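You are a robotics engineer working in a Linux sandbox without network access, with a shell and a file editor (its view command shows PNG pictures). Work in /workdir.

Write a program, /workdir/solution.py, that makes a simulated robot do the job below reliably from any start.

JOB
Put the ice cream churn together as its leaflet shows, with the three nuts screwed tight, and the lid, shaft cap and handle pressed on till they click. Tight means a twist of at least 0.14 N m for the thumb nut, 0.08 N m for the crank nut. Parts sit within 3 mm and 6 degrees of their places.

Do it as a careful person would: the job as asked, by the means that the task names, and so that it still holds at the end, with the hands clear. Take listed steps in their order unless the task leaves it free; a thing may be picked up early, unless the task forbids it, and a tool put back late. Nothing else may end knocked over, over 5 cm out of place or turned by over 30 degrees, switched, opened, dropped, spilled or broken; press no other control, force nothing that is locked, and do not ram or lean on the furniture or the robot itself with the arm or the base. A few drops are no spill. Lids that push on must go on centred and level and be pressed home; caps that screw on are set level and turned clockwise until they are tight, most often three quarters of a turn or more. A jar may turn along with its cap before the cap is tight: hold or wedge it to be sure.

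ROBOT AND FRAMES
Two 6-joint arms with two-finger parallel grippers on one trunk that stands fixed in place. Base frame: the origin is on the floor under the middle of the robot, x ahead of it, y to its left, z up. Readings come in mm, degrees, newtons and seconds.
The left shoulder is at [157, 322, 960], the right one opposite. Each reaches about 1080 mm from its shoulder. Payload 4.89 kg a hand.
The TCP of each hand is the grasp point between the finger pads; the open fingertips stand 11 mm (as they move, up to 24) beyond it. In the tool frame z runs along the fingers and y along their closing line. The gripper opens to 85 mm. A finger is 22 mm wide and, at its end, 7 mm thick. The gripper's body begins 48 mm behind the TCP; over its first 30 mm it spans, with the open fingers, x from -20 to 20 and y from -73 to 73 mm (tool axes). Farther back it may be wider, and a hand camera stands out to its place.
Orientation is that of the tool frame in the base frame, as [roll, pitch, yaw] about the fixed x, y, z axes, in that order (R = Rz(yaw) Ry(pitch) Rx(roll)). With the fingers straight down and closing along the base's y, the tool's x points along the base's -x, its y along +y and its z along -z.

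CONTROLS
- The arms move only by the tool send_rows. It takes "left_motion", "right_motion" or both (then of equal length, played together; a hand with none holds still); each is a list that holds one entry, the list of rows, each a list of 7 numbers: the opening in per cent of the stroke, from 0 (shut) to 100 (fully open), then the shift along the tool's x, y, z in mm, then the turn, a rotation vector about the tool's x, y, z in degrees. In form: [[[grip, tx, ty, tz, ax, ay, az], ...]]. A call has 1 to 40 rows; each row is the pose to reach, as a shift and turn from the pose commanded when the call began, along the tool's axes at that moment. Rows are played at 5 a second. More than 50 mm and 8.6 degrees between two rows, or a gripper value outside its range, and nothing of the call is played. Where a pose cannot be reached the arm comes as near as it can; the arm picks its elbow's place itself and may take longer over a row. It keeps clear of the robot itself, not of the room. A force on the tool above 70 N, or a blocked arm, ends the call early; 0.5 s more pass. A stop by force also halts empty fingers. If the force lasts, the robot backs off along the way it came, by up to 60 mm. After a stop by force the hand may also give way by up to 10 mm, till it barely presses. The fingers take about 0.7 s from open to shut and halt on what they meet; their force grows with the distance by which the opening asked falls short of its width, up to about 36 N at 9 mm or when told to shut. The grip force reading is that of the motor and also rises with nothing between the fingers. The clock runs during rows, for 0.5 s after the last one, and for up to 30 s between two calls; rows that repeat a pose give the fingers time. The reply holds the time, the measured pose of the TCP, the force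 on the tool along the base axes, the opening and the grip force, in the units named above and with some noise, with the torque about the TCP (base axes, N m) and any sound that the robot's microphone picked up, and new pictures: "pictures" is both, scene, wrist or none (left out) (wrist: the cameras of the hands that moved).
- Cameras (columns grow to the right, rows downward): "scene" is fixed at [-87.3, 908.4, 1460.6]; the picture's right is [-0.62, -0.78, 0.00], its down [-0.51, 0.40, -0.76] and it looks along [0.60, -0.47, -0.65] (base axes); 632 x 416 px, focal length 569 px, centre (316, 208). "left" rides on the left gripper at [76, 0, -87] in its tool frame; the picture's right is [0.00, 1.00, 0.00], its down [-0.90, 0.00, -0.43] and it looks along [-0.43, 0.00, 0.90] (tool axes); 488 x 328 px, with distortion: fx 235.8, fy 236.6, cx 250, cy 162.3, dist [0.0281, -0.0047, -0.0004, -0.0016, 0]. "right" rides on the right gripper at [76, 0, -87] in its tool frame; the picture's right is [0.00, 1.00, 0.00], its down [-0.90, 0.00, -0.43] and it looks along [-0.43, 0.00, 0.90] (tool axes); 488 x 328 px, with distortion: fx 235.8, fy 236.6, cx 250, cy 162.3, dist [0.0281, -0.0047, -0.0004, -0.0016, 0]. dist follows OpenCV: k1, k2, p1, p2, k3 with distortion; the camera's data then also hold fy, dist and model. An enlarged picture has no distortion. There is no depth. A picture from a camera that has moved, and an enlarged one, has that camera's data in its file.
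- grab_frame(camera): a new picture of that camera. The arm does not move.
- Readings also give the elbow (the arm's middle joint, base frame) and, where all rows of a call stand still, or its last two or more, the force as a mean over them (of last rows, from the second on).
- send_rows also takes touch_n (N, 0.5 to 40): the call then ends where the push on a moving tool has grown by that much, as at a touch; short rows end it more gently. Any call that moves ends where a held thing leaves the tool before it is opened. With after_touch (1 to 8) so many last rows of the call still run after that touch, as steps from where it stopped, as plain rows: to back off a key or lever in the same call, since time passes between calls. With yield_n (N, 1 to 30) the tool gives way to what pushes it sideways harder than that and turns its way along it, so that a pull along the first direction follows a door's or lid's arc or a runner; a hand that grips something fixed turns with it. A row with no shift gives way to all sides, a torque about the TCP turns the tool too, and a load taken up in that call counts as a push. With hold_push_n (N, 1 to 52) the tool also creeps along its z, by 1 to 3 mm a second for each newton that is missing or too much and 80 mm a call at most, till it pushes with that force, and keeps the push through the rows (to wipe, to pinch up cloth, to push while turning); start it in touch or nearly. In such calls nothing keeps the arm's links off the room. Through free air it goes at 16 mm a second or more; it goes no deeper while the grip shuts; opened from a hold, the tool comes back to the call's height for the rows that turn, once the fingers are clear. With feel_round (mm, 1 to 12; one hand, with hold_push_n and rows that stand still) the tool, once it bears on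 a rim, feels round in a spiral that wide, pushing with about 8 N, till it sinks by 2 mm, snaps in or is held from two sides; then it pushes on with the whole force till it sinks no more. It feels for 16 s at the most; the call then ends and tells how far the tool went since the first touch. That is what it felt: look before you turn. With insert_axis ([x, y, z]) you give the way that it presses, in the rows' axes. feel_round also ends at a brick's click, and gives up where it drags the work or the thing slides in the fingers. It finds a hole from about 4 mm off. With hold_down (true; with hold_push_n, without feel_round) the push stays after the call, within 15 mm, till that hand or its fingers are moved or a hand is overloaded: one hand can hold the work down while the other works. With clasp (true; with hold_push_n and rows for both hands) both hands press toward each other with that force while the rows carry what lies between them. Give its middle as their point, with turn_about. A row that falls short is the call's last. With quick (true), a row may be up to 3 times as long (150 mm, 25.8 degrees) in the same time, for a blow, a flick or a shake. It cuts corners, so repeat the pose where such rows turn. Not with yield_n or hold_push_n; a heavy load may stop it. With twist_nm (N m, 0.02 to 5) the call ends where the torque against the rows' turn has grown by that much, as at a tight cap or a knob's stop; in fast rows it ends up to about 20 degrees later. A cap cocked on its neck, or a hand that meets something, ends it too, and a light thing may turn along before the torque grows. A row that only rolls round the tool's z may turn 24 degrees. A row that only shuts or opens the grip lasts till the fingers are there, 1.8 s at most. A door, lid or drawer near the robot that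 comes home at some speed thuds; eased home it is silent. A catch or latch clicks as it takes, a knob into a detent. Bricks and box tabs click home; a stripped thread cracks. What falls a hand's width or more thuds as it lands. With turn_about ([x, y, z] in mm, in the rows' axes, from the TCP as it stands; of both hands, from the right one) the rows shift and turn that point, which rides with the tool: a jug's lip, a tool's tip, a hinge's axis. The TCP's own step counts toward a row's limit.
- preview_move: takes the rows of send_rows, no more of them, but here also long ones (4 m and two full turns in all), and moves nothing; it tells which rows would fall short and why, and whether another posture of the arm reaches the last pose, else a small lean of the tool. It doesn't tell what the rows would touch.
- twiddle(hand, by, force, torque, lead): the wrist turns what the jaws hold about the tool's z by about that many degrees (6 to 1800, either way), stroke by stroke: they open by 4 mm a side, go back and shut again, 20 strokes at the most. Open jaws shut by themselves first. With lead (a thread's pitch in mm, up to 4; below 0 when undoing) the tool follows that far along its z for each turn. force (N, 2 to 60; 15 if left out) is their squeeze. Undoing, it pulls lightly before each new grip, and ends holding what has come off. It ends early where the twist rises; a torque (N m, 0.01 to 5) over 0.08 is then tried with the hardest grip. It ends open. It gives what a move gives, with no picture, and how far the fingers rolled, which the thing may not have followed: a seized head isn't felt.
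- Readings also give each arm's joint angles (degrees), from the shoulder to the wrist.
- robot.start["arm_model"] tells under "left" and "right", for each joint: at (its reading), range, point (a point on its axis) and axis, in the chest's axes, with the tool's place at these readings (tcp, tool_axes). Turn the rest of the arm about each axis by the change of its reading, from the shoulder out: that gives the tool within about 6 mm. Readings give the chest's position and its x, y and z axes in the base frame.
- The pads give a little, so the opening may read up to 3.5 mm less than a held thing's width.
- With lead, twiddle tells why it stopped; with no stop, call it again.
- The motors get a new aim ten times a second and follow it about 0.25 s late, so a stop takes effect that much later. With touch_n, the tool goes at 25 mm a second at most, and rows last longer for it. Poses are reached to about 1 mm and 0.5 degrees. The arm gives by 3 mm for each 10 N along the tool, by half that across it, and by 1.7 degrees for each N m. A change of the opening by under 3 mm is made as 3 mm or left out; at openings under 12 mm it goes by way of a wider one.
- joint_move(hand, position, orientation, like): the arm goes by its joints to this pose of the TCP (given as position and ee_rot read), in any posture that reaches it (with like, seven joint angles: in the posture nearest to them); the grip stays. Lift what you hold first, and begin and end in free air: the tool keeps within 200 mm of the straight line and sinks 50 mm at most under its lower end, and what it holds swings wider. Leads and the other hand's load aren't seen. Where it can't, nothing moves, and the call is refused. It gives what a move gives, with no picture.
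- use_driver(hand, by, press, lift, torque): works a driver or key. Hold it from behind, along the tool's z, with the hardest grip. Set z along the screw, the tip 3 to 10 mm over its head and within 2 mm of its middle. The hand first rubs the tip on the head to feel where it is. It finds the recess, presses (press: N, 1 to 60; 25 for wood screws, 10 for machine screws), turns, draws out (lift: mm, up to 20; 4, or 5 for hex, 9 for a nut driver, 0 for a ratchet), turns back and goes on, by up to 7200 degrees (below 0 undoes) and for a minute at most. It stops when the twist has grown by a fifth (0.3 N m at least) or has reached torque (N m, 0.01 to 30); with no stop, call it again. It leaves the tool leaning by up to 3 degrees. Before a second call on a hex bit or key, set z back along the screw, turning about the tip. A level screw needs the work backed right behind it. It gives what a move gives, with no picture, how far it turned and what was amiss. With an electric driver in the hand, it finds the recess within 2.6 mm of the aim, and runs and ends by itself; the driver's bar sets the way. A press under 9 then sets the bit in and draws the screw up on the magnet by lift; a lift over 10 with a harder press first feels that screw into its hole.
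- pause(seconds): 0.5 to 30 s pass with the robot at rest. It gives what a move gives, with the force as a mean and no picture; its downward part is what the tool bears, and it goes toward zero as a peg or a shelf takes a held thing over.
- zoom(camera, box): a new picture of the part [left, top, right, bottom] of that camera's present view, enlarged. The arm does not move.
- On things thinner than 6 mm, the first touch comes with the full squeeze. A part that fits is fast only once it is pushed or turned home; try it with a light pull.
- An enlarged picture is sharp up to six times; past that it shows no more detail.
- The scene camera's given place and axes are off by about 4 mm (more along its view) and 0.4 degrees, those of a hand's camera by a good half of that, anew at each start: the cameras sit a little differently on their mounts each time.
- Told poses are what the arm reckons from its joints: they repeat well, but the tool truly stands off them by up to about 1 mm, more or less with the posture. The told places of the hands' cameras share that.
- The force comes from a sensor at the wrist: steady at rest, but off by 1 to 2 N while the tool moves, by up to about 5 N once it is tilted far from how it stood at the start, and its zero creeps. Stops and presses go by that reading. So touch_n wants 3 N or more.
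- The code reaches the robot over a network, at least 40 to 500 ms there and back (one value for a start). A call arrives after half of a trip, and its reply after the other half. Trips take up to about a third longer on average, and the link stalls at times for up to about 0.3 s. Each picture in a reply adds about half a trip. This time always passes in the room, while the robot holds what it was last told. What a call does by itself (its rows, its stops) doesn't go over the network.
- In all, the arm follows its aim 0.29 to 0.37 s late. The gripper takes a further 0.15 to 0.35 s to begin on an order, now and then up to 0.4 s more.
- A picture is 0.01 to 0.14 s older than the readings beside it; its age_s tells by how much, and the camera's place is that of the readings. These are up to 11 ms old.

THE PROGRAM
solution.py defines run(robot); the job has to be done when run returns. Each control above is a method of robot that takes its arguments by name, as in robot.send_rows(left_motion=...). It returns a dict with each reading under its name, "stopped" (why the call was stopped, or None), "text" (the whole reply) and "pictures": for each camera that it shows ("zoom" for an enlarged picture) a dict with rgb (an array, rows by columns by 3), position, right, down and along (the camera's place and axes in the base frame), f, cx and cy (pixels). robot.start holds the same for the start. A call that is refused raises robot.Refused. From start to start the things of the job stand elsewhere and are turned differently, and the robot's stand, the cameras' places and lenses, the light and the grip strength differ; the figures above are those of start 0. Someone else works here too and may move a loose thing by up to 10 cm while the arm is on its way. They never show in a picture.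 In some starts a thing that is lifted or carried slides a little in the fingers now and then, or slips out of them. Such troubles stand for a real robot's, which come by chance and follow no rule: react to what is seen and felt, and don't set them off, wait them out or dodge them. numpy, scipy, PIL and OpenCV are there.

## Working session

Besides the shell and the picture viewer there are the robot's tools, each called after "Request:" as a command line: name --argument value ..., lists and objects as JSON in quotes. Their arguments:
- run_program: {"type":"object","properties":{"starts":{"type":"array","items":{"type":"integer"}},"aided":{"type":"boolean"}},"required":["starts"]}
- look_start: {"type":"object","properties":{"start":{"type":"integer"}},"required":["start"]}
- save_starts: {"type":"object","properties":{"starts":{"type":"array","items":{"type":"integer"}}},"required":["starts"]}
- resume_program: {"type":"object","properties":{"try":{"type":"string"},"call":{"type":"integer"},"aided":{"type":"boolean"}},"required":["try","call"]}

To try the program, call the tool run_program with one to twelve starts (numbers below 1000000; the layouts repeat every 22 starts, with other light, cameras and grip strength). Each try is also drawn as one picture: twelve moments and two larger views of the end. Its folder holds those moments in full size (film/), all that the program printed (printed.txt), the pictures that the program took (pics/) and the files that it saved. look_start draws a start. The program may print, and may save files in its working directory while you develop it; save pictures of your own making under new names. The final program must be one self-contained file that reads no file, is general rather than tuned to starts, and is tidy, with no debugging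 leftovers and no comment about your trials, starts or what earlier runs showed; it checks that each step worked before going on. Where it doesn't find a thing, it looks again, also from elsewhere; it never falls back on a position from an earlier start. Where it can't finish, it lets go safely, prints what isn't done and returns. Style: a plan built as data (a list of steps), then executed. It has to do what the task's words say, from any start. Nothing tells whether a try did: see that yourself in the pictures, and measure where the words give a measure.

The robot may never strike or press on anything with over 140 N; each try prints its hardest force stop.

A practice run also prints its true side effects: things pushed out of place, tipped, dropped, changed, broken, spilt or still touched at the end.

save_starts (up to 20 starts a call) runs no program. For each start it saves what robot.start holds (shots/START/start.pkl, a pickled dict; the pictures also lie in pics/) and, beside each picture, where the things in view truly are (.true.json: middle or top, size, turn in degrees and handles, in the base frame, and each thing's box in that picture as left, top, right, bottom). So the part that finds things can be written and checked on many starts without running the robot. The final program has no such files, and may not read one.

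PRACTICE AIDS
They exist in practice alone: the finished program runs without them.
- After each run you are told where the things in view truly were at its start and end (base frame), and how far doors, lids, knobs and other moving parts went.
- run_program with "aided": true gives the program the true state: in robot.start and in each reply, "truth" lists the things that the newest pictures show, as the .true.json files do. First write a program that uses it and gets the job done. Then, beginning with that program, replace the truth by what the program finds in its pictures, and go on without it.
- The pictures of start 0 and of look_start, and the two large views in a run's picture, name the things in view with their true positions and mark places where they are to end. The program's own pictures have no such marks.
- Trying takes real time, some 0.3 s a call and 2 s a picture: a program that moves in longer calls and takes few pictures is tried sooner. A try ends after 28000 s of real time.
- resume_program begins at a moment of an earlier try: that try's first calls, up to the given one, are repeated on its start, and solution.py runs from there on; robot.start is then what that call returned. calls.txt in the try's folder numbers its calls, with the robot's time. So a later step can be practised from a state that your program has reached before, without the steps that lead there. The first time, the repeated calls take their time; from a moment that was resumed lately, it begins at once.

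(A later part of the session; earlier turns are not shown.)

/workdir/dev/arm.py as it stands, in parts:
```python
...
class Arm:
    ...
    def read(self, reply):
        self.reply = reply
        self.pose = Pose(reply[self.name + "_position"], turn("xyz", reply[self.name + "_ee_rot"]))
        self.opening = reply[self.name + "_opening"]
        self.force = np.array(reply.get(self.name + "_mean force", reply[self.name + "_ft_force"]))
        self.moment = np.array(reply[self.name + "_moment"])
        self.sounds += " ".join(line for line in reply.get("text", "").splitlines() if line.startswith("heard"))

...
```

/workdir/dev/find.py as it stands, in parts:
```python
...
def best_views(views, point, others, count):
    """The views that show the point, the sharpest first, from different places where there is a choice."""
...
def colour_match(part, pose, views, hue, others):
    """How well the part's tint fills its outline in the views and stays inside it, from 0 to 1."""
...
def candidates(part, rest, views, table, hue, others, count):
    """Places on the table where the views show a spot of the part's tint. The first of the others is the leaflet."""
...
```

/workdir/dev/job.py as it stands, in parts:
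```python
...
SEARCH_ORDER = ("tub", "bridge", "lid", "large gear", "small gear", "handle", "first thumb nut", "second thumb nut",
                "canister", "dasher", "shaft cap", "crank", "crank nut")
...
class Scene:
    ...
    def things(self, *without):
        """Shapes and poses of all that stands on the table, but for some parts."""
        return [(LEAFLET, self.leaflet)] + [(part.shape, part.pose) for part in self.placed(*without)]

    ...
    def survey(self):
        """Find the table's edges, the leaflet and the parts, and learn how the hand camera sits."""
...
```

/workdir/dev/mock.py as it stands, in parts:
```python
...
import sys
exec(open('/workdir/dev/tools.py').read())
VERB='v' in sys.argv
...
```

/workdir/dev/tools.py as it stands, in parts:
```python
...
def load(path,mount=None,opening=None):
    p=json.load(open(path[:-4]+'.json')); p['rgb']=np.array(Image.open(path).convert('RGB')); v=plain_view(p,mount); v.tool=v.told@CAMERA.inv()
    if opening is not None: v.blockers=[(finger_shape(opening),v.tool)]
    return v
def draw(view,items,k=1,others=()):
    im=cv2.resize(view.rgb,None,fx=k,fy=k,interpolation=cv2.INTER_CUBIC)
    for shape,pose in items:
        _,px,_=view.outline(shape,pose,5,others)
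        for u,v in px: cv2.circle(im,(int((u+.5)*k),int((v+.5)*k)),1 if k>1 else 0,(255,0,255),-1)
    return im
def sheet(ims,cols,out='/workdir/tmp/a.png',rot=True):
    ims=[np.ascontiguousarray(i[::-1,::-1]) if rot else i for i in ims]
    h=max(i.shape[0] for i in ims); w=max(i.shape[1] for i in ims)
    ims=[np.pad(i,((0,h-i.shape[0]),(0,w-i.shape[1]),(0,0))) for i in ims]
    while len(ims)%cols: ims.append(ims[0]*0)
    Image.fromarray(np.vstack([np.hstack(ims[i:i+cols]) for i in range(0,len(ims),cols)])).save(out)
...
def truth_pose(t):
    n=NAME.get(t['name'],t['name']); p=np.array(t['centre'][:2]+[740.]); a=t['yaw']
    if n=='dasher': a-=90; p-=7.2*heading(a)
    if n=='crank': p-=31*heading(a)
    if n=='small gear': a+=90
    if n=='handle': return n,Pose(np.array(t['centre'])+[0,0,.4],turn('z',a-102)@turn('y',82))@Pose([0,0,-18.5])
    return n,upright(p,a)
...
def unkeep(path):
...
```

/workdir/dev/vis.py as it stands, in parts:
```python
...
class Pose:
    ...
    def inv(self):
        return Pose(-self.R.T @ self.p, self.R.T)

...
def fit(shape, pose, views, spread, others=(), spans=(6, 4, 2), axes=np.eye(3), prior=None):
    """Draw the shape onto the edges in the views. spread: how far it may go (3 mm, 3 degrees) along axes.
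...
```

Request:
run_program --starts '[46,44,45,53,54,56,58,61]' --aided true

```text
start 46: the program crashed; ended at 48 s after 44 calls; force stops 0; side effects: none; picture: runs/019_start46/film.png
truly, at the start (base frame, mm): churn tub middle [637.0, -73.0, 820.0], turned 132.0 degrees; churn canister middle [967.0, -11.0, 794.0], turned 55.0 degrees; churn dasher middle [810.0, 69.0, 814.0], turned 158.0 degrees; gear bridge middle [433.0, 41.0, 770.0], turned -147.0 degrees; large gear middle [613.0, 99.0, 745.0], turned -43.0 degrees; small gear middle [512.0, 1.0, 760.0], turned -38.0 degrees; churn crank middle [502.0, -174.0, 753.0], turned -20.0 degrees; canister lid middle [744.0, 180.0, 751.0], turned 73.0 degrees; thumb nut middle [553.0, 140.0, 747.0], turned -119.0 degrees; thumb nut middle [804.0, 262.0, 747.0], turned 112.0 degrees; shaft cap middle [578.0, 56.0, 747.0], turned 95.0 degrees; crank nut middle [449.0, -280.0, 748.0], turned 57.0 degrees; crank handle middle [696.0, 80.0, 752.0], turned 122.0 degrees; churn leaflet middle [790.0, -220.0, 873.0], turned -133.0 degrees
truly, at the end (base frame, mm): churn tub middle [637.0, -73.0, 820.0], turned 132.0 degrees; churn canister middle [967.0, -11.0, 794.0], turned 55.0 degrees; churn dasher middle [810.0, 69.0, 814.0], turned 158.0 degrees; gear bridge middle [433.0, 41.0, 770.0], turned -147.0 degrees; large gear middle [613.0, 99.0, 745.0], turned -43.0 degrees; small gear middle [512.0, 1.0, 760.0], turned -38.0 degrees; churn crank middle [502.0, -174.0, 753.0], turned -20.0 degrees; canister lid middle [744.0, 180.0, 751.0], turned 73.0 degrees; thumb nut middle [553.0, 140.0, 747.0], turned -119.0 degrees; thumb nut middle [804.0, 262.0, 747.0], turned 112.0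 degrees; shaft cap middle [578.0, 56.0, 747.0], turned 95.0 degrees; crank nut middle [449.0, -280.0, 748.0], turned 57.0 degrees; crank handle middle [696.0, 80.0, 752.0], turned 122.0 degrees; churn leaflet middle [790.0, -220.0, 873.0], turned -133.0 degrees
Traceback (most recent call last):
  File "solution.py", line 2205, in run
    LAST['truth']=None; keep(f,f.tub,'survey',vs,(len(got[0]),f.arm.mount.p,f.arm.mount.R)); mark('e',f)
                                                                                             ~~~~^^^^^^^
  File "solution.py", line 1115, in mark
    pickle.dump(st,open(f"state_{n}.pkl",'wb')); note('=====',label,'call',n,'real',round(time.time()-T0),'cpu',round(time.process_time()))
    ~~~~~~~~~~~^^^^^^^^^^^^^^^^^^^^^^^^^^^^^^^^
AttributeError: Can't get local object 'run.<locals>.spyv'

start 44: the program crashed; ended at 72 s after 44 calls; force stops 0; side effects: none; picture: runs/019_start44/film.png
truly, at the start (base frame, mm): churn tub middle [596.0, 285.0, 820.0], turned -115.0 degrees; churn canister middle [602.0, 532.0, 794.0], turned 4.0 degrees; churn dasher middle [705.0, 643.0, 814.0], turned 12.0 degrees; gear bridge middle [426.0, 439.0, 770.0], turned -105.0 degrees; large gear middle [491.0, 603.0, 745.0], turned -76.0 degrees; small gear middle [522.0, 443.0, 760.0], turned -133.0 degrees; churn crank middle [405.0, 94.0, 753.0], turned -148.0 degrees; canister lid middle [482.0, 711.0, 751.0], turned 81.0 degrees; thumb nut middle [675.0, 739.0, 747.0], turned 8.0 degrees; thumb nut middle [582.0, 416.0, 747.0], turned 84.0 degrees; shaft cap middle [376.0, 713.0, 747.0], turned -59.0 degrees; crank nut middle [558.0, 118.0, 748.0], turned 1.0 degrees; crank handle middle [463.0, 212.0, 752.0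], turned -45.0 degrees
truly, at the end (base frame, mm): churn tub middle [596.0, 285.0, 820.0], turned -115.0 degrees; churn canister middle [602.0, 532.0, 794.0], turned 4.0 degrees; churn dasher middle [705.0, 643.0, 814.0], turned 12.0 degrees; gear bridge middle [426.0, 439.0, 770.0], turned -105.0 degrees; large gear middle [491.0, 603.0, 745.0], turned -76.0 degrees; small gear middle [522.0, 443.0, 760.0], turned -133.0 degrees; churn crank middle [405.0, 94.0, 753.0], turned -148.0 degrees; canister lid middle [482.0, 711.0, 751.0], turned 81.0 degrees; thumb nut middle [675.0, 739.0, 747.0], turned 8.0 degrees; thumb nut middle [582.0, 416.0, 747.0], turned 84.0 degrees; shaft cap middle [376.0, 713.0, 747.0], turned -59.0 degrees; crank nut middle [558.0, 118.0, 748.0], turned 1.0 degrees; crank handle middle [463.0, 212.0, 752.0], turned -45.0 degrees; citrus press middle [809.0, 1000.0, 1014.0], turned 90.0 degrees; churn leaflet middle [806.0, 385.0, 873.0], turned -90.0 degrees
Traceback (most recent call last):
  File "solution.py", line 2205, in run
    LAST['truth']=None; keep(f,f.tub,'survey',vs,(len(got[0]),f.arm.mount.p,f.arm.mount.R)); mark('e',f)
                                                                                             ~~~~^^^^^^^
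  File "solution.py", line 1115, in mark
    pickle.dump(st,open(f"state_{n}.pkl",'wb')); note('=====',label,'call',n,'real',round(time.time()-T0),'cpu',round(time.process_time()))
    ~~~~~~~~~~~^^^^^^^^^^^^^^^^^^^^^^^^^^^^^^^^
AttributeError: Can't get local object 'run.<locals>.spyv'

start 45: the program crashed; ended at 72 s after 44 calls; force stops 0; side effects: none; picture: runs/019_start45/film.png
truly, at the start (base frame, mm): churn tub middle [646.0, -77.0, 820.0], turned -32.0 degrees; churn canister middle [840.0, 48.0, 794.0], turned 128.0 degrees; churn dasher middle [744.0, 153.0, 814.0], turned 141.0 degrees; gear bridge middle [516.0, 61.0, 770.0], turned -131.0 degrees; large gear middle [774.0, 270.0, 745.0], turned 180.0 degrees; small gear middle [586.0, -223.0, 760.0], turned -146.0 degrees; churn crank middle [326.0, -160.0, 753.0], turned 115.0 degrees; canister lid middle [893.0, 143.0, 751.0], turned 41.0 degrees; thumb nut middle [968.0, 39.0, 747.0], turned 128.0 degrees; thumb nut middle [567.0, 34.0, 747.0], turned 177.0 degrees; shaft cap middle [644.0, 138.0, 747.0], turned -38.0 degrees; crank nut middle [460.0, -83.0, 748.0], turned 115.0 degrees; crank handle middle [422.0, -249.0, 752.0], turned 164.0 degrees; churn leaflet middle [807.0, -220.0, 873.0], turned -135.0 degrees
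truly, at the end (base frame, mm): churn tub middle [646.0, -77.0, 820.0], turned -32.0 degrees; churn canister middle [840.0, 48.0, 794.0], turned 128.0 degrees; churn dasher middle [744.0, 153.0, 814.0], turned 141.0 degrees; gear bridge middle [516.0, 61.0, 770.0], turned -131.0 degrees; large gear middle [774.0, 270.0, 745.0], turned 180.0 degrees; small gear middle [586.0, -223.0, 760.0], turned -146.0 degrees; churn crank middle [326.0, -160.0, 753.0], turned 115.0 degrees; canister lid middle [893.0, 143.0, 751.0], turned 41.0 degrees; thumb nut middle [968.0, 39.0, 747.0], turned 128.0 degrees; thumb nut middle [567.0, 34.0, 747.0], turned 177.0 degrees; shaft cap middle [644.0, 138.0, 747.0], turned -38.0 degrees; crank nut middle [460.0, -83.0, 748.0], turned 115.0 degrees; crank handle middle [422.0, -249.0, 752.0], turned 164.0 degrees; citrus press middle [1209.0, 206.0, 1014.0], turned 45.0 degrees; churn leaflet middle [807.0, -220.0, 873.0], turned -135.0 degrees
Traceback (most recent call last):
  File "solution.py", line 2205, in run
    LAST['truth']=None; keep(f,f.tub,'survey',vs,(len(got[0]),f.arm.mount.p,f.arm.mount.R)); mark('e',f)
                                                                                             ~~~~^^^^^^^
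  File "solution.py", line 1115, in mark
    pickle.dump(st,open(f"state_{n}.pkl",'wb')); note('=====',label,'call',n,'real',round(time.time()-T0),'cpu',round(time.process_time()))
    ~~~~~~~~~~~^^^^^^^^^^^^^^^^^^^^^^^^^^^^^^^^
AttributeError: Can't get local object 'run.<locals>.spyv'

start 53: the program crashed; ended at 73 s after 44 calls; force stops 0; side effects: none; picture: runs/019_start53/film.png
truly, at the start (base frame, mm): churn tub middle [762.0, 37.0, 820.0], turned -158.0 degrees; churn canister middle [955.0, 170.0, 794.0], turned -59.0 degrees; churn dasher middle [1097.0, 153.0, 814.0], turned 157.0 degrees; gear bridge middle [658.0, 231.0, 770.0], turned -139.0 degrees; large gear middle [803.0, 222.0, 745.0], turned 28.0 degrees; small gear middle [611.0, -235.0, 760.0], turned 31.0 degrees; churn crank middle [554.0, -114.0, 753.0], turned 76.0 degrees; canister lid middle [891.0, 337.0, 751.0], turned -162.0 degrees; thumb nut middle [726.0, 199.0, 747.0], turned 75.0 degrees; thumb nut middle [641.0, 118.0, 747.0], turned -24.0 degrees; shaft cap middle [1020.0, 229.0, 747.0], turned 123.0 degrees; crank nut middle [564.0, 103.0, 748.0], turned 50.0 degrees; crank handle middle [526.0, 0.0, 752.0], turned 119.0 degrees
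truly, at the end (base frame, mm): churn tub middle [762.0, 37.0, 820.0], turned -158.0 degrees; churn canister middle [955.0, 170.0, 794.0], turned -59.0 degrees; churn dasher middle [1097.0, 153.0, 814.0], turned 157.0 degrees; gear bridge middle [658.0, 231.0, 770.0], turned -139.0 degrees; large gear middle [803.0, 222.0, 745.0], turned 28.0 degrees; small gear middle [611.0, -235.0, 760.0], turned 31.0 degrees; churn crank middle [554.0, -114.0, 753.0], turned 76.0 degrees; canister lid middle [891.0, 337.0, 751.0], turned -162.0 degrees; thumb nut middle [726.0, 199.0, 747.0], turned 75.0 degrees; thumb nut middle [641.0, 118.0, 747.0], turned -24.0 degrees; shaft cap middle [1020.0, 229.0, 747.0], turned 123.0 degrees; crank nut middle [564.0, 103.0, 748.0], turned 50.0 degrees; crank handle middle [526.0, 0.0, 752.0], turned 119.0 degrees; citrus press middle [1315.0, 311.0, 1014.0], turned 45.0 degrees; churn leaflet middle [890.0, -127.0, 873.0], turned -135.0 degrees
Traceback (most recent call last):
  File "solution.py", line 2205, in run
    LAST['truth']=None; keep(f,f.tub,'survey',vs,(len(got[0]),f.arm.mount.p,f.arm.mount.R)); mark('e',f)
                                                                                             ~~~~^^^^^^^
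  File "solution.py", line 1115, in mark
    pickle.dump(st,open(f"state_{n}.pkl",'wb')); note('=====',label,'call',n,'real',round(time.time()-T0),'cpu',round(time.process_time()))
    ~~~~~~~~~~~^^^^^^^^^^^^^^^^^^^^^^^^^^^^^^^^
AttributeError: Can't get local object 'run.<locals>.spyv'

start 54: the program crashed; ended at 50 s after 44 calls; force stops 0; side effects: none; picture: runs/019_start54/film.png
truly, at the start (base frame, mm): churn tub middle [662.0, 57.0, 820.0], turned -136.0 degrees; churn canister middle [829.0, 124.0, 794.0], turned -140.0 degrees; churn dasher middle [917.0, 216.0, 814.0], turned 170.0 degrees; gear bridge middle [586.0, 240.0, 770.0], turned -142.0 degrees; large gear middle [732.0, 234.0, 745.0], turned -179.0 degrees; small gear middle [717.0, -33.0, 760.0], turned -88.0 degrees; churn crank middle [470.0, -96.0, 753.0], turned -63.0 degrees; canister lid middle [789.0, 318.0, 751.0], turned -62.0 degrees; thumb nut middle [739.0, 464.0, 747.0], turned -7.0 degrees; thumb nut middle [539.0, 91.0, 747.0], turned -120.0 degrees; shaft cap middle [674.0, 321.0, 747.0], turned -60.0 degrees; crank nut middle [455.0, 55.0, 748.0], turned -51.0 degrees; crank handle middle [438.0, -9.0, 753.0], turned -20.0 degrees; churn leaflet middle [836.0, -118.0, 873.0], turned -135.0 degrees
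truly, at the end (base frame, mm): churn tub middle [662.0, 57.0, 820.0], turned -136.0 degrees; churn canister middle [829.0, 124.0, 794.0], turned -140.0 degrees; churn dasher middle [917.0, 216.0, 814.0], turned 170.0 degrees; gear bridge middle [586.0, 240.0, 770.0], turned -142.0 degrees; large gear middle [732.0, 234.0, 745.0], turned -179.0 degrees; small gear middle [717.0, -33.0, 760.0], turned -88.0 degrees; churn crank middle [470.0, -96.0, 753.0], turned -63.0 degrees; canister lid middle [789.0, 318.0, 751.0], turned -62.0 degrees; thumb nut middle [739.0, 464.0, 747.0], turned -7.0 degrees; thumb nut middle [539.0, 91.0, 747.0], turned -120.0 degrees; shaft cap middle [674.0, 321.0, 747.0], turned -60.0 degrees; crank nut middle [455.0, 55.0, 748.0], turned -51.0 degrees; crank handle middle [438.0, -9.0, 753.0], turned -20.0 degrees; citrus press middle [1244.0, 312.0, 1014.0], turned 45.0 degrees; churn leaflet middle [836.0, -118.0, 873.0], turned -135.0 degrees
Traceback (most recent call last):
  File "solution.py", line 2205, in run
    LAST['truth']=None; keep(f,f.tub,'survey',vs,(len(got[0]),f.arm.mount.p,f.arm.mount.R)); mark('e',f)
                                                                                             ~~~~^^^^^^^
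  File "solution.py", line 1115, in mark
    pickle.dump(st,open(f"state_{n}.pkl",'wb')); note('=====',label,'call',n,'real',round(time.time()-T0),'cpu',round(time.process_time()))
    ~~~~~~~~~~~^^^^^^^^^^^^^^^^^^^^^^^^^^^^^^^^
AttributeError: Can't get local object 'run.<locals>.spyv'

start 56: the program crashed; ended at 57 s after 44 calls; force stops 0; side effects: none; picture: runs/019_start56/film.png
truly, at the start (base frame, mm): churn tub middle [724.0, 82.0, 820.0], turned -138.0 degrees; churn canister middle [884.0, 137.0, 794.0], turned -133.0 degrees; churn dasher middle [916.0, 292.0, 814.0], turned 80.0 degrees; gear bridge middle [598.0, 237.0, 770.0], turned -138.0 degrees; large gear middle [951.0, 206.0, 745.0], turned 137.0 degrees; small gear middle [482.0, 52.0, 760.0], turned 19.0 degrees; churn crank middle [569.0, -20.0, 753.0], turned -98.0 degrees; canister lid middle [760.0, 344.0, 751.0], turned 129.0 degrees; thumb nut middle [822.0, 210.0, 747.0], turned -69.0 degrees; thumb nut middle [551.0, 120.0, 747.0], turned 58.0 degrees; shaft cap middle [1045.0, 201.0, 747.0], turned 133.0 degrees; crank nut middle [451.0, -43.0, 748.0], turned 39.0 degrees; crank handle middle [656.0, 208.0, 752.0], turned 143.0 degrees; churn leaflet middle [878.0, -79.0, 873.0], turned -135.0 degrees
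truly, at the end (base frame, mm): churn tub middle [724.0, 82.0, 820.0], turned -138.0 degrees; churn canister middle [884.0, 137.0, 794.0], turned -133.0 degrees; churn dasher middle [916.0, 292.0, 814.0], turned 80.0 degrees; gear bridge middle [598.0, 237.0, 770.0], turned -138.0 degrees; large gear middle [951.0, 206.0, 745.0], turned 137.0 degrees; canister lid middle [760.0, 344.0, 751.0], turned 129.0 degrees; thumb nut middle [822.0, 210.0, 747.0], turned -69.0 degrees; thumb nut middle [551.0, 120.0, 747.0], turned 58.0 degrees; shaft cap middle [1045.0, 201.0, 747.0], turned 133.0 degrees; crank handle middle [656.0, 208.0, 752.0], turned 143.0 degrees; citrus press middle [1280.0, 347.0, 1014.0], turned 45.0 degrees; churn leaflet middle [878.0, -79.0, 873.0], turned -135.0 degrees
Traceback (most recent call last):
  File "solution.py", line 2205, in run
    LAST['truth']=None; keep(f,f.tub,'survey',vs,(len(got[0]),f.arm.mount.p,f.arm.mount.R)); mark('e',f)
                                                                                             ~~~~^^^^^^^
  File "solution.py", line 1115, in mark
    pickle.dump(st,open(f"state_{n}.pkl",'wb')); note('=====',label,'call',n,'real',round(time.time()-T0),'cpu',round(time.process_time()))
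    ~~~~~~~~~~~^^^^^^^^^^^^^^^^^^^^^^^^^^^^^^^^
AttributeError: Can't get local object 'run.<locals>.spyv'

start 58: the program crashed; ended at 52 s after 44 calls; force stops 0; side effects: none; picture: runs/019_start58/film.png
truly, at the start (base frame, mm): churn tub middle [586.0, 435.0, 820.0], turned 88.0 degrees; churn canister middle [669.0, 247.0, 794.0], turned 179.0 degrees; churn dasher middle [651.0, 661.0, 814.0], turned 79.0 degrees; gear bridge middle [422.0, 370.0, 770.0], turned 132.0 degrees; large gear middle [493.0, 575.0, 745.0], turned -149.0 degrees; small gear middle [622.0, 106.0, 760.0], turned -132.0 degrees; churn crank middle [454.0, 216.0, 753.0], turned 159.0 degrees; canister lid middle [487.0, 730.0, 751.0], turned 80.0 degrees; thumb nut middle [622.0, 574.0, 747.0], turned 163.0 degrees; thumb nut middle [387.0, 698.0, 747.0], turned -180.0 degrees; shaft cap middle [485.0, 480.0, 747.0], turned 46.0 degrees; crank nut middle [576.0, 180.0, 748.0], turned -168.0 degrees; crank handle middle [410.0, 73.0, 752.0], turned 122.0 degrees; churn leaflet middle [827.0, 415.0, 873.0], turned -90.0 degrees
truly, at the end (base frame, mm): churn tub middle [586.0, 435.0, 820.0], turned 88.0 degrees; churn canister middle [669.0, 247.0, 794.0], turned 179.0 degrees; churn dasher middle [651.0, 661.0, 814.0], turned 79.0 degrees; gear bridge middle [422.0, 370.0, 770.0], turned 132.0 degrees; large gear middle [493.0, 575.0, 745.0], turned -149.0 degrees; small gear middle [622.0, 106.0, 760.0], turned -132.0 degrees; churn crank middle [454.0, 216.0, 753.0], turned 159.0 degrees; canister lid middle [487.0, 730.0, 751.0], turned 80.0 degrees; thumb nut middle [622.0, 574.0, 747.0], turned 163.0 degrees; thumb nut middle [387.0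, 698.0, 747.0], turned -180.0 degrees; shaft cap middle [485.0, 480.0, 747.0], turned 46.0 degrees; crank nut middle [576.0, 180.0, 748.0], turned -168.0 degrees; citrus press middle [810.0, 1000.0, 1014.0], turned 90.0 degrees; churn leaflet middle [827.0, 415.0, 873.0], turned -90.0 degrees
Traceback (most recent call last):
  File "solution.py", line 2205, in run
    LAST['truth']=None; keep(f,f.tub,'survey',vs,(len(got[0]),f.arm.mount.p,f.arm.mount.R)); mark('e',f)
                                                                                             ~~~~^^^^^^^
  File "solution.py", line 1115, in mark
    pickle.dump(st,open(f"state_{n}.pkl",'wb')); note('=====',label,'call',n,'real',round(time.time()-T0),'cpu',round(time.process_time()))
    ~~~~~~~~~~~^^^^^^^^^^^^^^^^^^^^^^^^^^^^^^^^
AttributeError: Can't get local object 'run.<locals>.spyv'

start 61: the program crashed; ended at 71 s after 44 calls; force stops 0; side effects: none; picture: runs/019_start61/film.png
truly, at the start (base frame, mm): churn tub middle [630.0, 576.0, 820.0], turned 0.0 degrees; churn canister middle [705.0, 724.0, 794.0], turned -111.0 degrees; churn dasher middle [784.0, 910.0, 814.0], turned 124.0 degrees; gear bridge middle [495.0, 280.0, 770.0], turned 0.0 degrees; large gear middle [498.0, 728.0, 745.0], turned 117.0 degrees; small gear middle [575.0, 741.0, 760.0], turned 90.0 degrees; churn crank middle [656.0, 412.0, 753.0], turned -40.0 degrees; canister lid middle [473.0, 884.0, 751.0], turned -79.0 degrees; thumb nut middle [438.0, 712.0, 747.0], turned 3.0 degrees; thumb nut middle [426.0, 659.0, 747.0], turned -43.0 degrees; shaft cap middle [550.0, 810.0, 747.0], turned -18.0 degrees; crank nut middle [488.0, 576.0, 748.0], turned 152.0 degrees; crank handle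 middle [429.0, 545.0, 752.0], turned -125.0 degrees
truly, at the end (base frame, mm): churn tub middle [630.0, 576.0, 820.0], turned 0.0 degrees; churn canister middle [705.0, 724.0, 794.0], turned -111.0 degrees; churn dasher middle [784.0, 910.0, 814.0], turned 124.0 degrees; gear bridge middle [495.0, 280.0, 770.0], turned 0.0 degrees; large gear middle [498.0, 728.0, 745.0], turned 117.0 degrees; small gear middle [575.0, 741.0, 760.0], turned 90.0 degrees; churn crank middle [656.0, 412.0, 753.0], turned -40.0 degrees; canister lid middle [473.0, 884.0, 751.0], turned -79.0 degrees; thumb nut middle [438.0, 712.0, 747.0], turned 3.0 degrees; thumb nut middle [426.0, 659.0, 747.0], turned -43.0 degrees; shaft cap middle [550.0, 810.0, 747.0], turned -18.0 degrees; crank nut middle [488.0, 576.0, 748.0], turned 152.0 degrees; crank handle middle [429.0, 545.0, 752.0], turned -125.0 degrees; citrus press middle [860.0, 1200.0, 1014.0], turned 90.0 degrees; churn leaflet middle [877.0, 615.0, 873.0], turned -90.0 degrees
Traceback (most recent call last):
  File "solution.py", line 2205, in run
    LAST['truth']=None; keep(f,f.tub,'survey',vs,(len(got[0]),f.arm.mount.p,f.arm.mount.R)); mark('e',f)
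                                                                                             ~~~~^^^^^^^
  File "solution.py", line 1115, in mark
    pickle.dump(st,open(f"state_{n}.pkl",'wb')); note('=====',label,'call',n,'real',round(time.time()-T0),'cpu',round(time.process_time()))
    ~~~~~~~~~~~^^^^^^^^^^^^^^^^^^^^^^^^^^^^^^^^
AttributeError: Can't get local object 'run.<locals>.spyv'
```

```bash
cd /workdir && for r in runs/019_*; do echo $r $(grep -c 'as far as the arm' $r/moves.txt) $(grep -c 'furniture' $r/moves.txt) $(grep -h -e '^>> pick_out' -e '^>> review' $r/moves.txt | python3 -c "
import sys,re,numpy as np
out=[]
for l in sys.stdin:
    m=re.match(r'>> (\w+) ([a-z ]+) ([\d.]+) (?:\[([^\]]*)\]|None).*?TRUE\[([^\]]*)\]',l)
    if not m: out.append('?'+l[3:40]); continue
    e=np.linalg.norm(np.array(m[4].split(),float)[:2]-np.array(m[5].split(','),float)[:2]) if m[4] else -1
    lim={'crank':40,'handle':28,'dasher':16}.get(m[2],9)
    if float(m[3])<.62 or (e>lim and not(m[2]=='second thumb nut' and m[1]=='pick_out' or m[2]=='first thumb nut' and m[1]=='pick_out')): out.append(f'{m[1][0]}:{m[2]} {m[3]} e{e:.0f};')
print(*out)"); done; python3 - <<'E'
import glob
from PIL import Image
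fs=[sorted(glob.glob(f'/workdir/runs/019_start{n}/pics/*right.png'))[-1] for n in (46,44,53,56,58,61)]
s=Image.new('RGB',(488*3,328*2))
for i,f in enumerate(fs): s.paste(Image.open(f).rotate(180),(488*(i%3),328*(i//3)))
s.save('/workdir/tmp/a.png')
E
```

```text
runs/019_start44 0 2 r:large gear 0.49 e6; r:small gear 0.55 e6; r:first thumb nut 0.47 e7; r:second thumb nut 0.55 e4; r:dasher 0.60 e10; r:crank 0.38 e33; r:crank nut 0.47 e4;
runs/019_start45 0 2 p:crank 0.57 e644; r:crank 0.45 e647; p:crank 0.62 e696;
runs/019_start46 0 2 p:handle 0.53 e17; p:canister 0.37 e8; p:canister 0.28 e35; r:handle 0.43 e16;
runs/019_start53 0 2 p:dasher 0.51 e15; p:crank 0.59 e36; r:canister 0.61 e2; r:crank 0.60 e36;
runs/019_start54 0 2 r:second thumb nut 0.53 e6;
runs/019_start56 0 2 p:canister 0.57 e1; r:canister 0.56 e1;
runs/019_start58 0 2
runs/019_start61 0 2 p:canister 0.61 e2; p:crank 0.65 e251;
```

View /workdir/tmp/a.png

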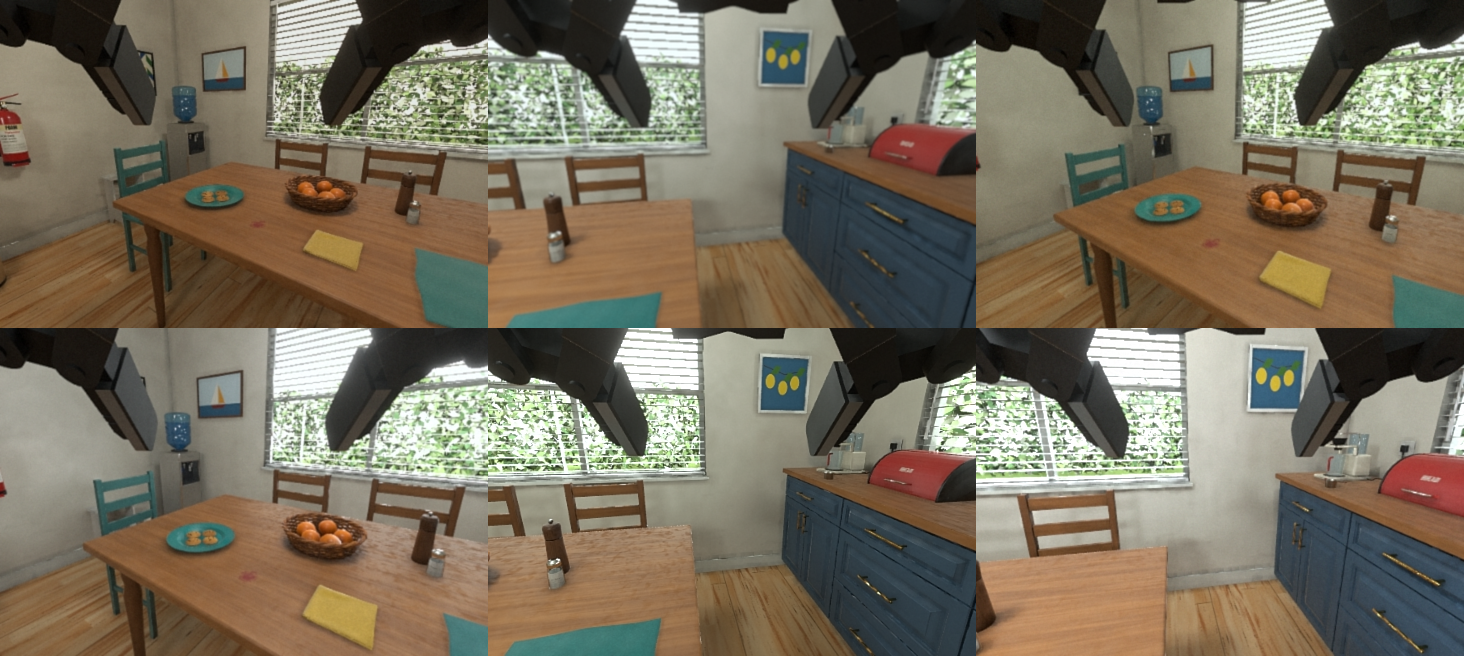

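```bash
cd /workdir && cat >> dev/tools.py <<'E'
def layout(n):
    seen={}; out={}
    for c in('scene','left','right'):
        for t in json.load(open(f'/workdir/shots/{n%22}/pics/000_{c}.true.json'))['things']: seen[t['name'],tuple(t['centre'])]=t
    for t in seen.values():
        name,pose=truth_pose(t)
        if name=='thumb nut': name='second thumb nut' if 'first thumb nut' in out else 'first thumb nut'
        if name in SEARCH_ORDER: out[name]=pose
    return out
E
cat > tmp/t2.py <<'E'
exec(open('/workdir/dev/tools.py').read())
ims=[]
for n,name in ((45,'crank'),(61,'crank'),(46,'canister'),(44,'crank')):
    s,vs,d=unkeep(glob.glob(f'/workdir/runs/019_start{n}/keep*survey.pkl')[0]); T=layout(n); part=s.parts[name]
    print(n,name,'true',s.table.inv()(T[name].p).round(),'found',part.pose and s.table.inv()(part.pose.p).round(),len(vs))
    for V in (vs[:12],vs):
        print('  cand',[s.table.inv()(c)[:2].round() for c in candidates(part,part.rests[0],V,s.table,s.hue,s.things(part),6)])
    bv=best_views(vs,T[name](part.shape.centre),s.things(part),3)
    pose,q=fit(part.shape,T[name],bv,(3,3,1,.01,.01,3),s.things(part)); print('  ',[vs.index(v) for v in bv],q,colour_match(part,pose,bv,s.hue,s.things(part)))
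    row=[draw(v,[(part.shape,pose)]) for v in bv[:2]]
    while len(row)<2: row.append(vs[0].rgb*0)
    b2=best_views(vs,part.middle,s.things(part),3) if part.pose else []
    ims+=row+[draw(b2[0],[(part.shape,part.pose)]) if b2 else vs[0].rgb*0]
sheet(ims,3)
E
python3 tmp/t2.py
```

```text
45 crank true [-164. -310.    0.] found [287. 205.  -0.] 24
  cand [array([-215., -289.]), array([-164., -307.]), array([-131., -385.]), array([-305., -229.]), array([-305.,  -88.]), array([253., 212.])]
  cand [array([304., 320.]), array([ 304., -334.]), array([304., 266.]), array([ 304., -280.]), array([304., 212.]), array([ 304., -211.])]
   [16, 8, 4] 0.846399188041687 0.893775463104248
61 crank true [ -58. -184.   -0.] found [ 217. -198.    0.] 24
  cand [array([ -53., -190.]), array([ -11., -223.]), array([ 247., -211.])]
  cand [array([304., 320.]), array([ 304., -334.]), array([304., 266.]), array([ 304., -280.]), array([304., 212.]), array([ -50., -190.])]
   [14, 17, 9] 0.8035743236541748 1.0
46 canister true [152. 261.   0.] found None 36
  cand [array([199., 266.]), array([169., 233.]), array([214., 224.]), array([157., 281.]), array([-137., -385.]), array([220., 305.])]
  cand [array([ 304., -247.]), array([ 304., -292.]), array([211., 257.]), array([268., 317.]), array([ 283., -331.]), array([ 265., -268.])]
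   [21, 3, 33] 0.5738261342048645 0.44708070158958435
44 crank true [-208. -304.    0.] found [-208. -305.    0.] 24
  cand [array([-218., -310.]), array([-263., -340.]), array([226., 182.]), array([172., 182.]), array([-137., -385.])]
  cand [array([304., 314.]), array([ 304., -337.]), array([ 304., -283.]), array([304., 260.]), array([304., 206.]), array([304., 368.])]
   [8, 4, 16] 0.8324615359306335 0.81154465675354
```

View /workdir/tmp/a.png

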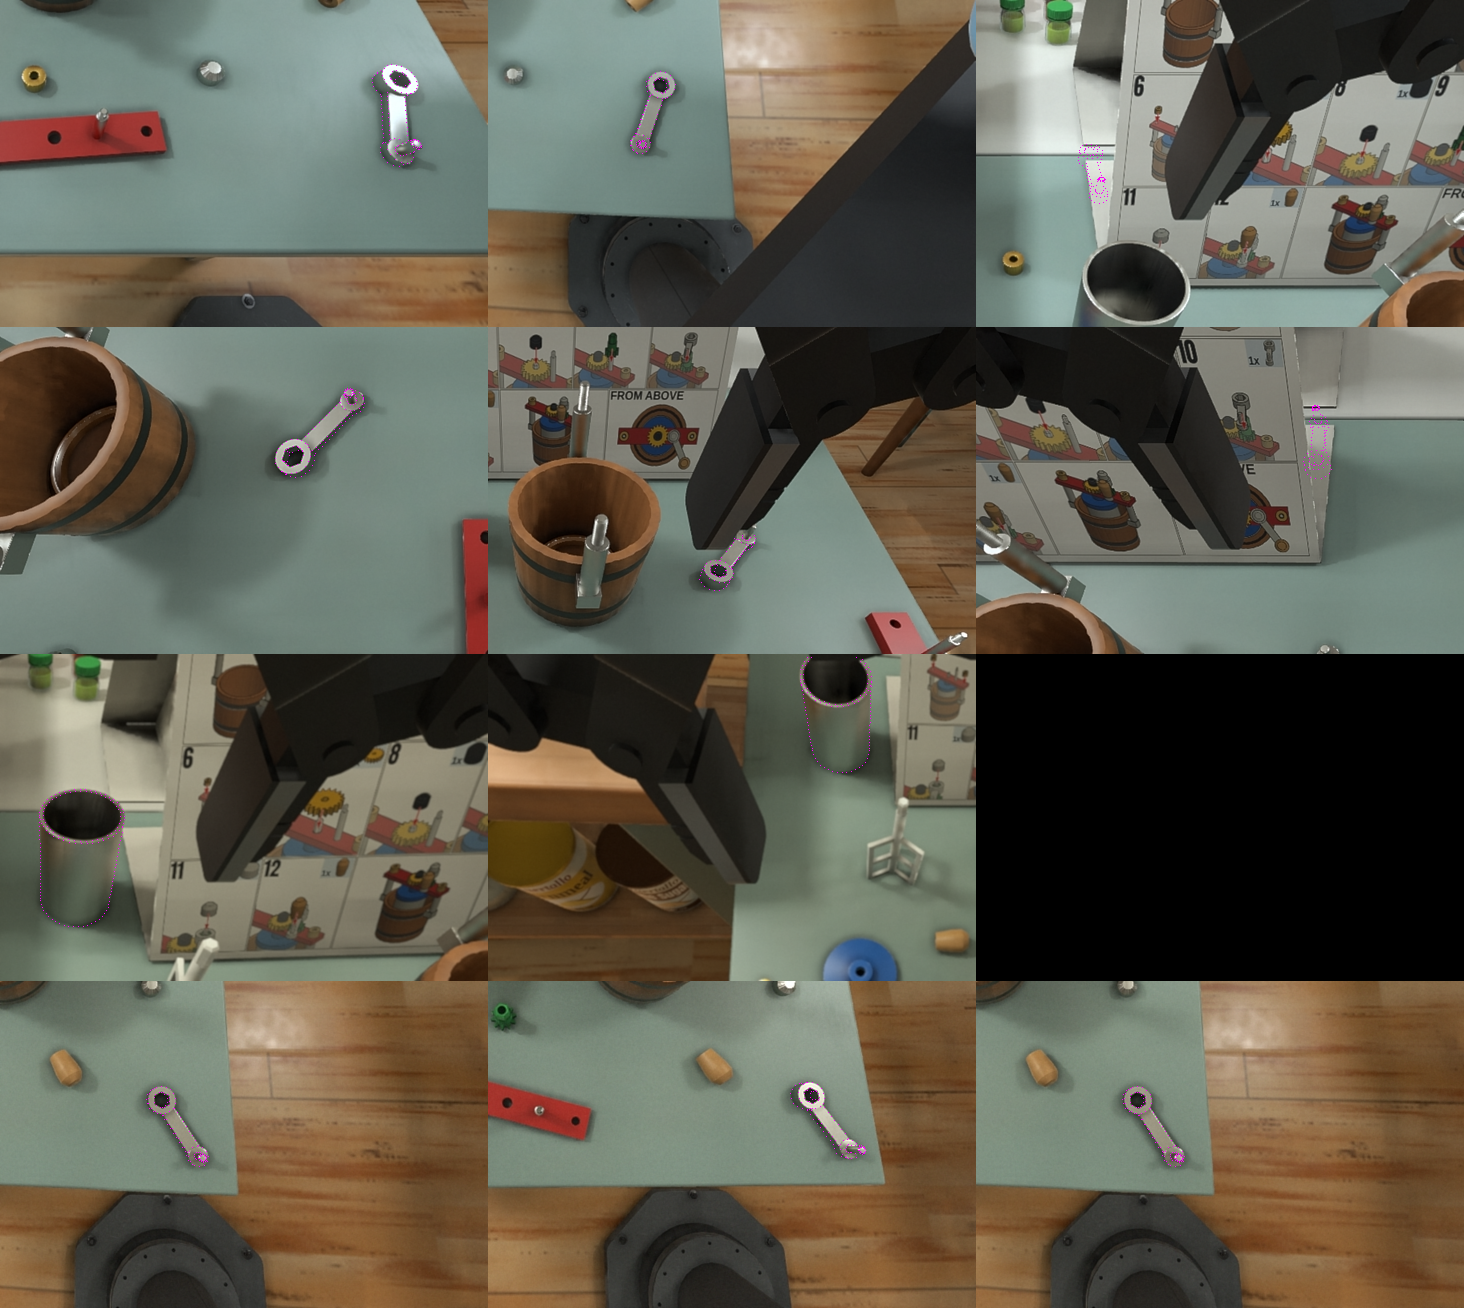

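```bash
cd /workdir; ls; ls dev; wc -l dev/*.py; ls runs | tail -20
```

```text
dev
pics
runs
shots
solution.py
start0
tmp
all.sh
arm.py
base0.py
build.py
bundle.py
dbg.py
e1.py
e2.py
ed.py
find.py
fitdims.py
job.py
mock.py
mont.py
ortho.py
parts.py
shapes.py
t_table.py
tools.py
v.sh
vis.py
x_survey.py
   243 dev/arm.py
    84 dev/base0.py
    10 dev/build.py
    21 dev/bundle.py
    80 dev/dbg.py
    13 dev/e1.py
    47 dev/e2.py
    11 dev/ed.py
   228 dev/find.py
    15 dev/fitdims.py
  1040 dev/job.py
    98 dev/mock.py
    20 dev/mont.py
    23 dev/ortho.py
   124 dev/parts.py
    28 dev/shapes.py
     9 dev/t_table.py
    53 dev/tools.py
   472 dev/vis.py
    17 dev/x_survey.py
  2636 total
016_start0
016_start3
016_start4
016_start6
017_start15
017_start2
017_start4
017_start7
018_start0
018_start15
018_start2
018_start7
019_start44
019_start45
019_start46
019_start53
019_start54
019_start56
019_start58
019_start61
```

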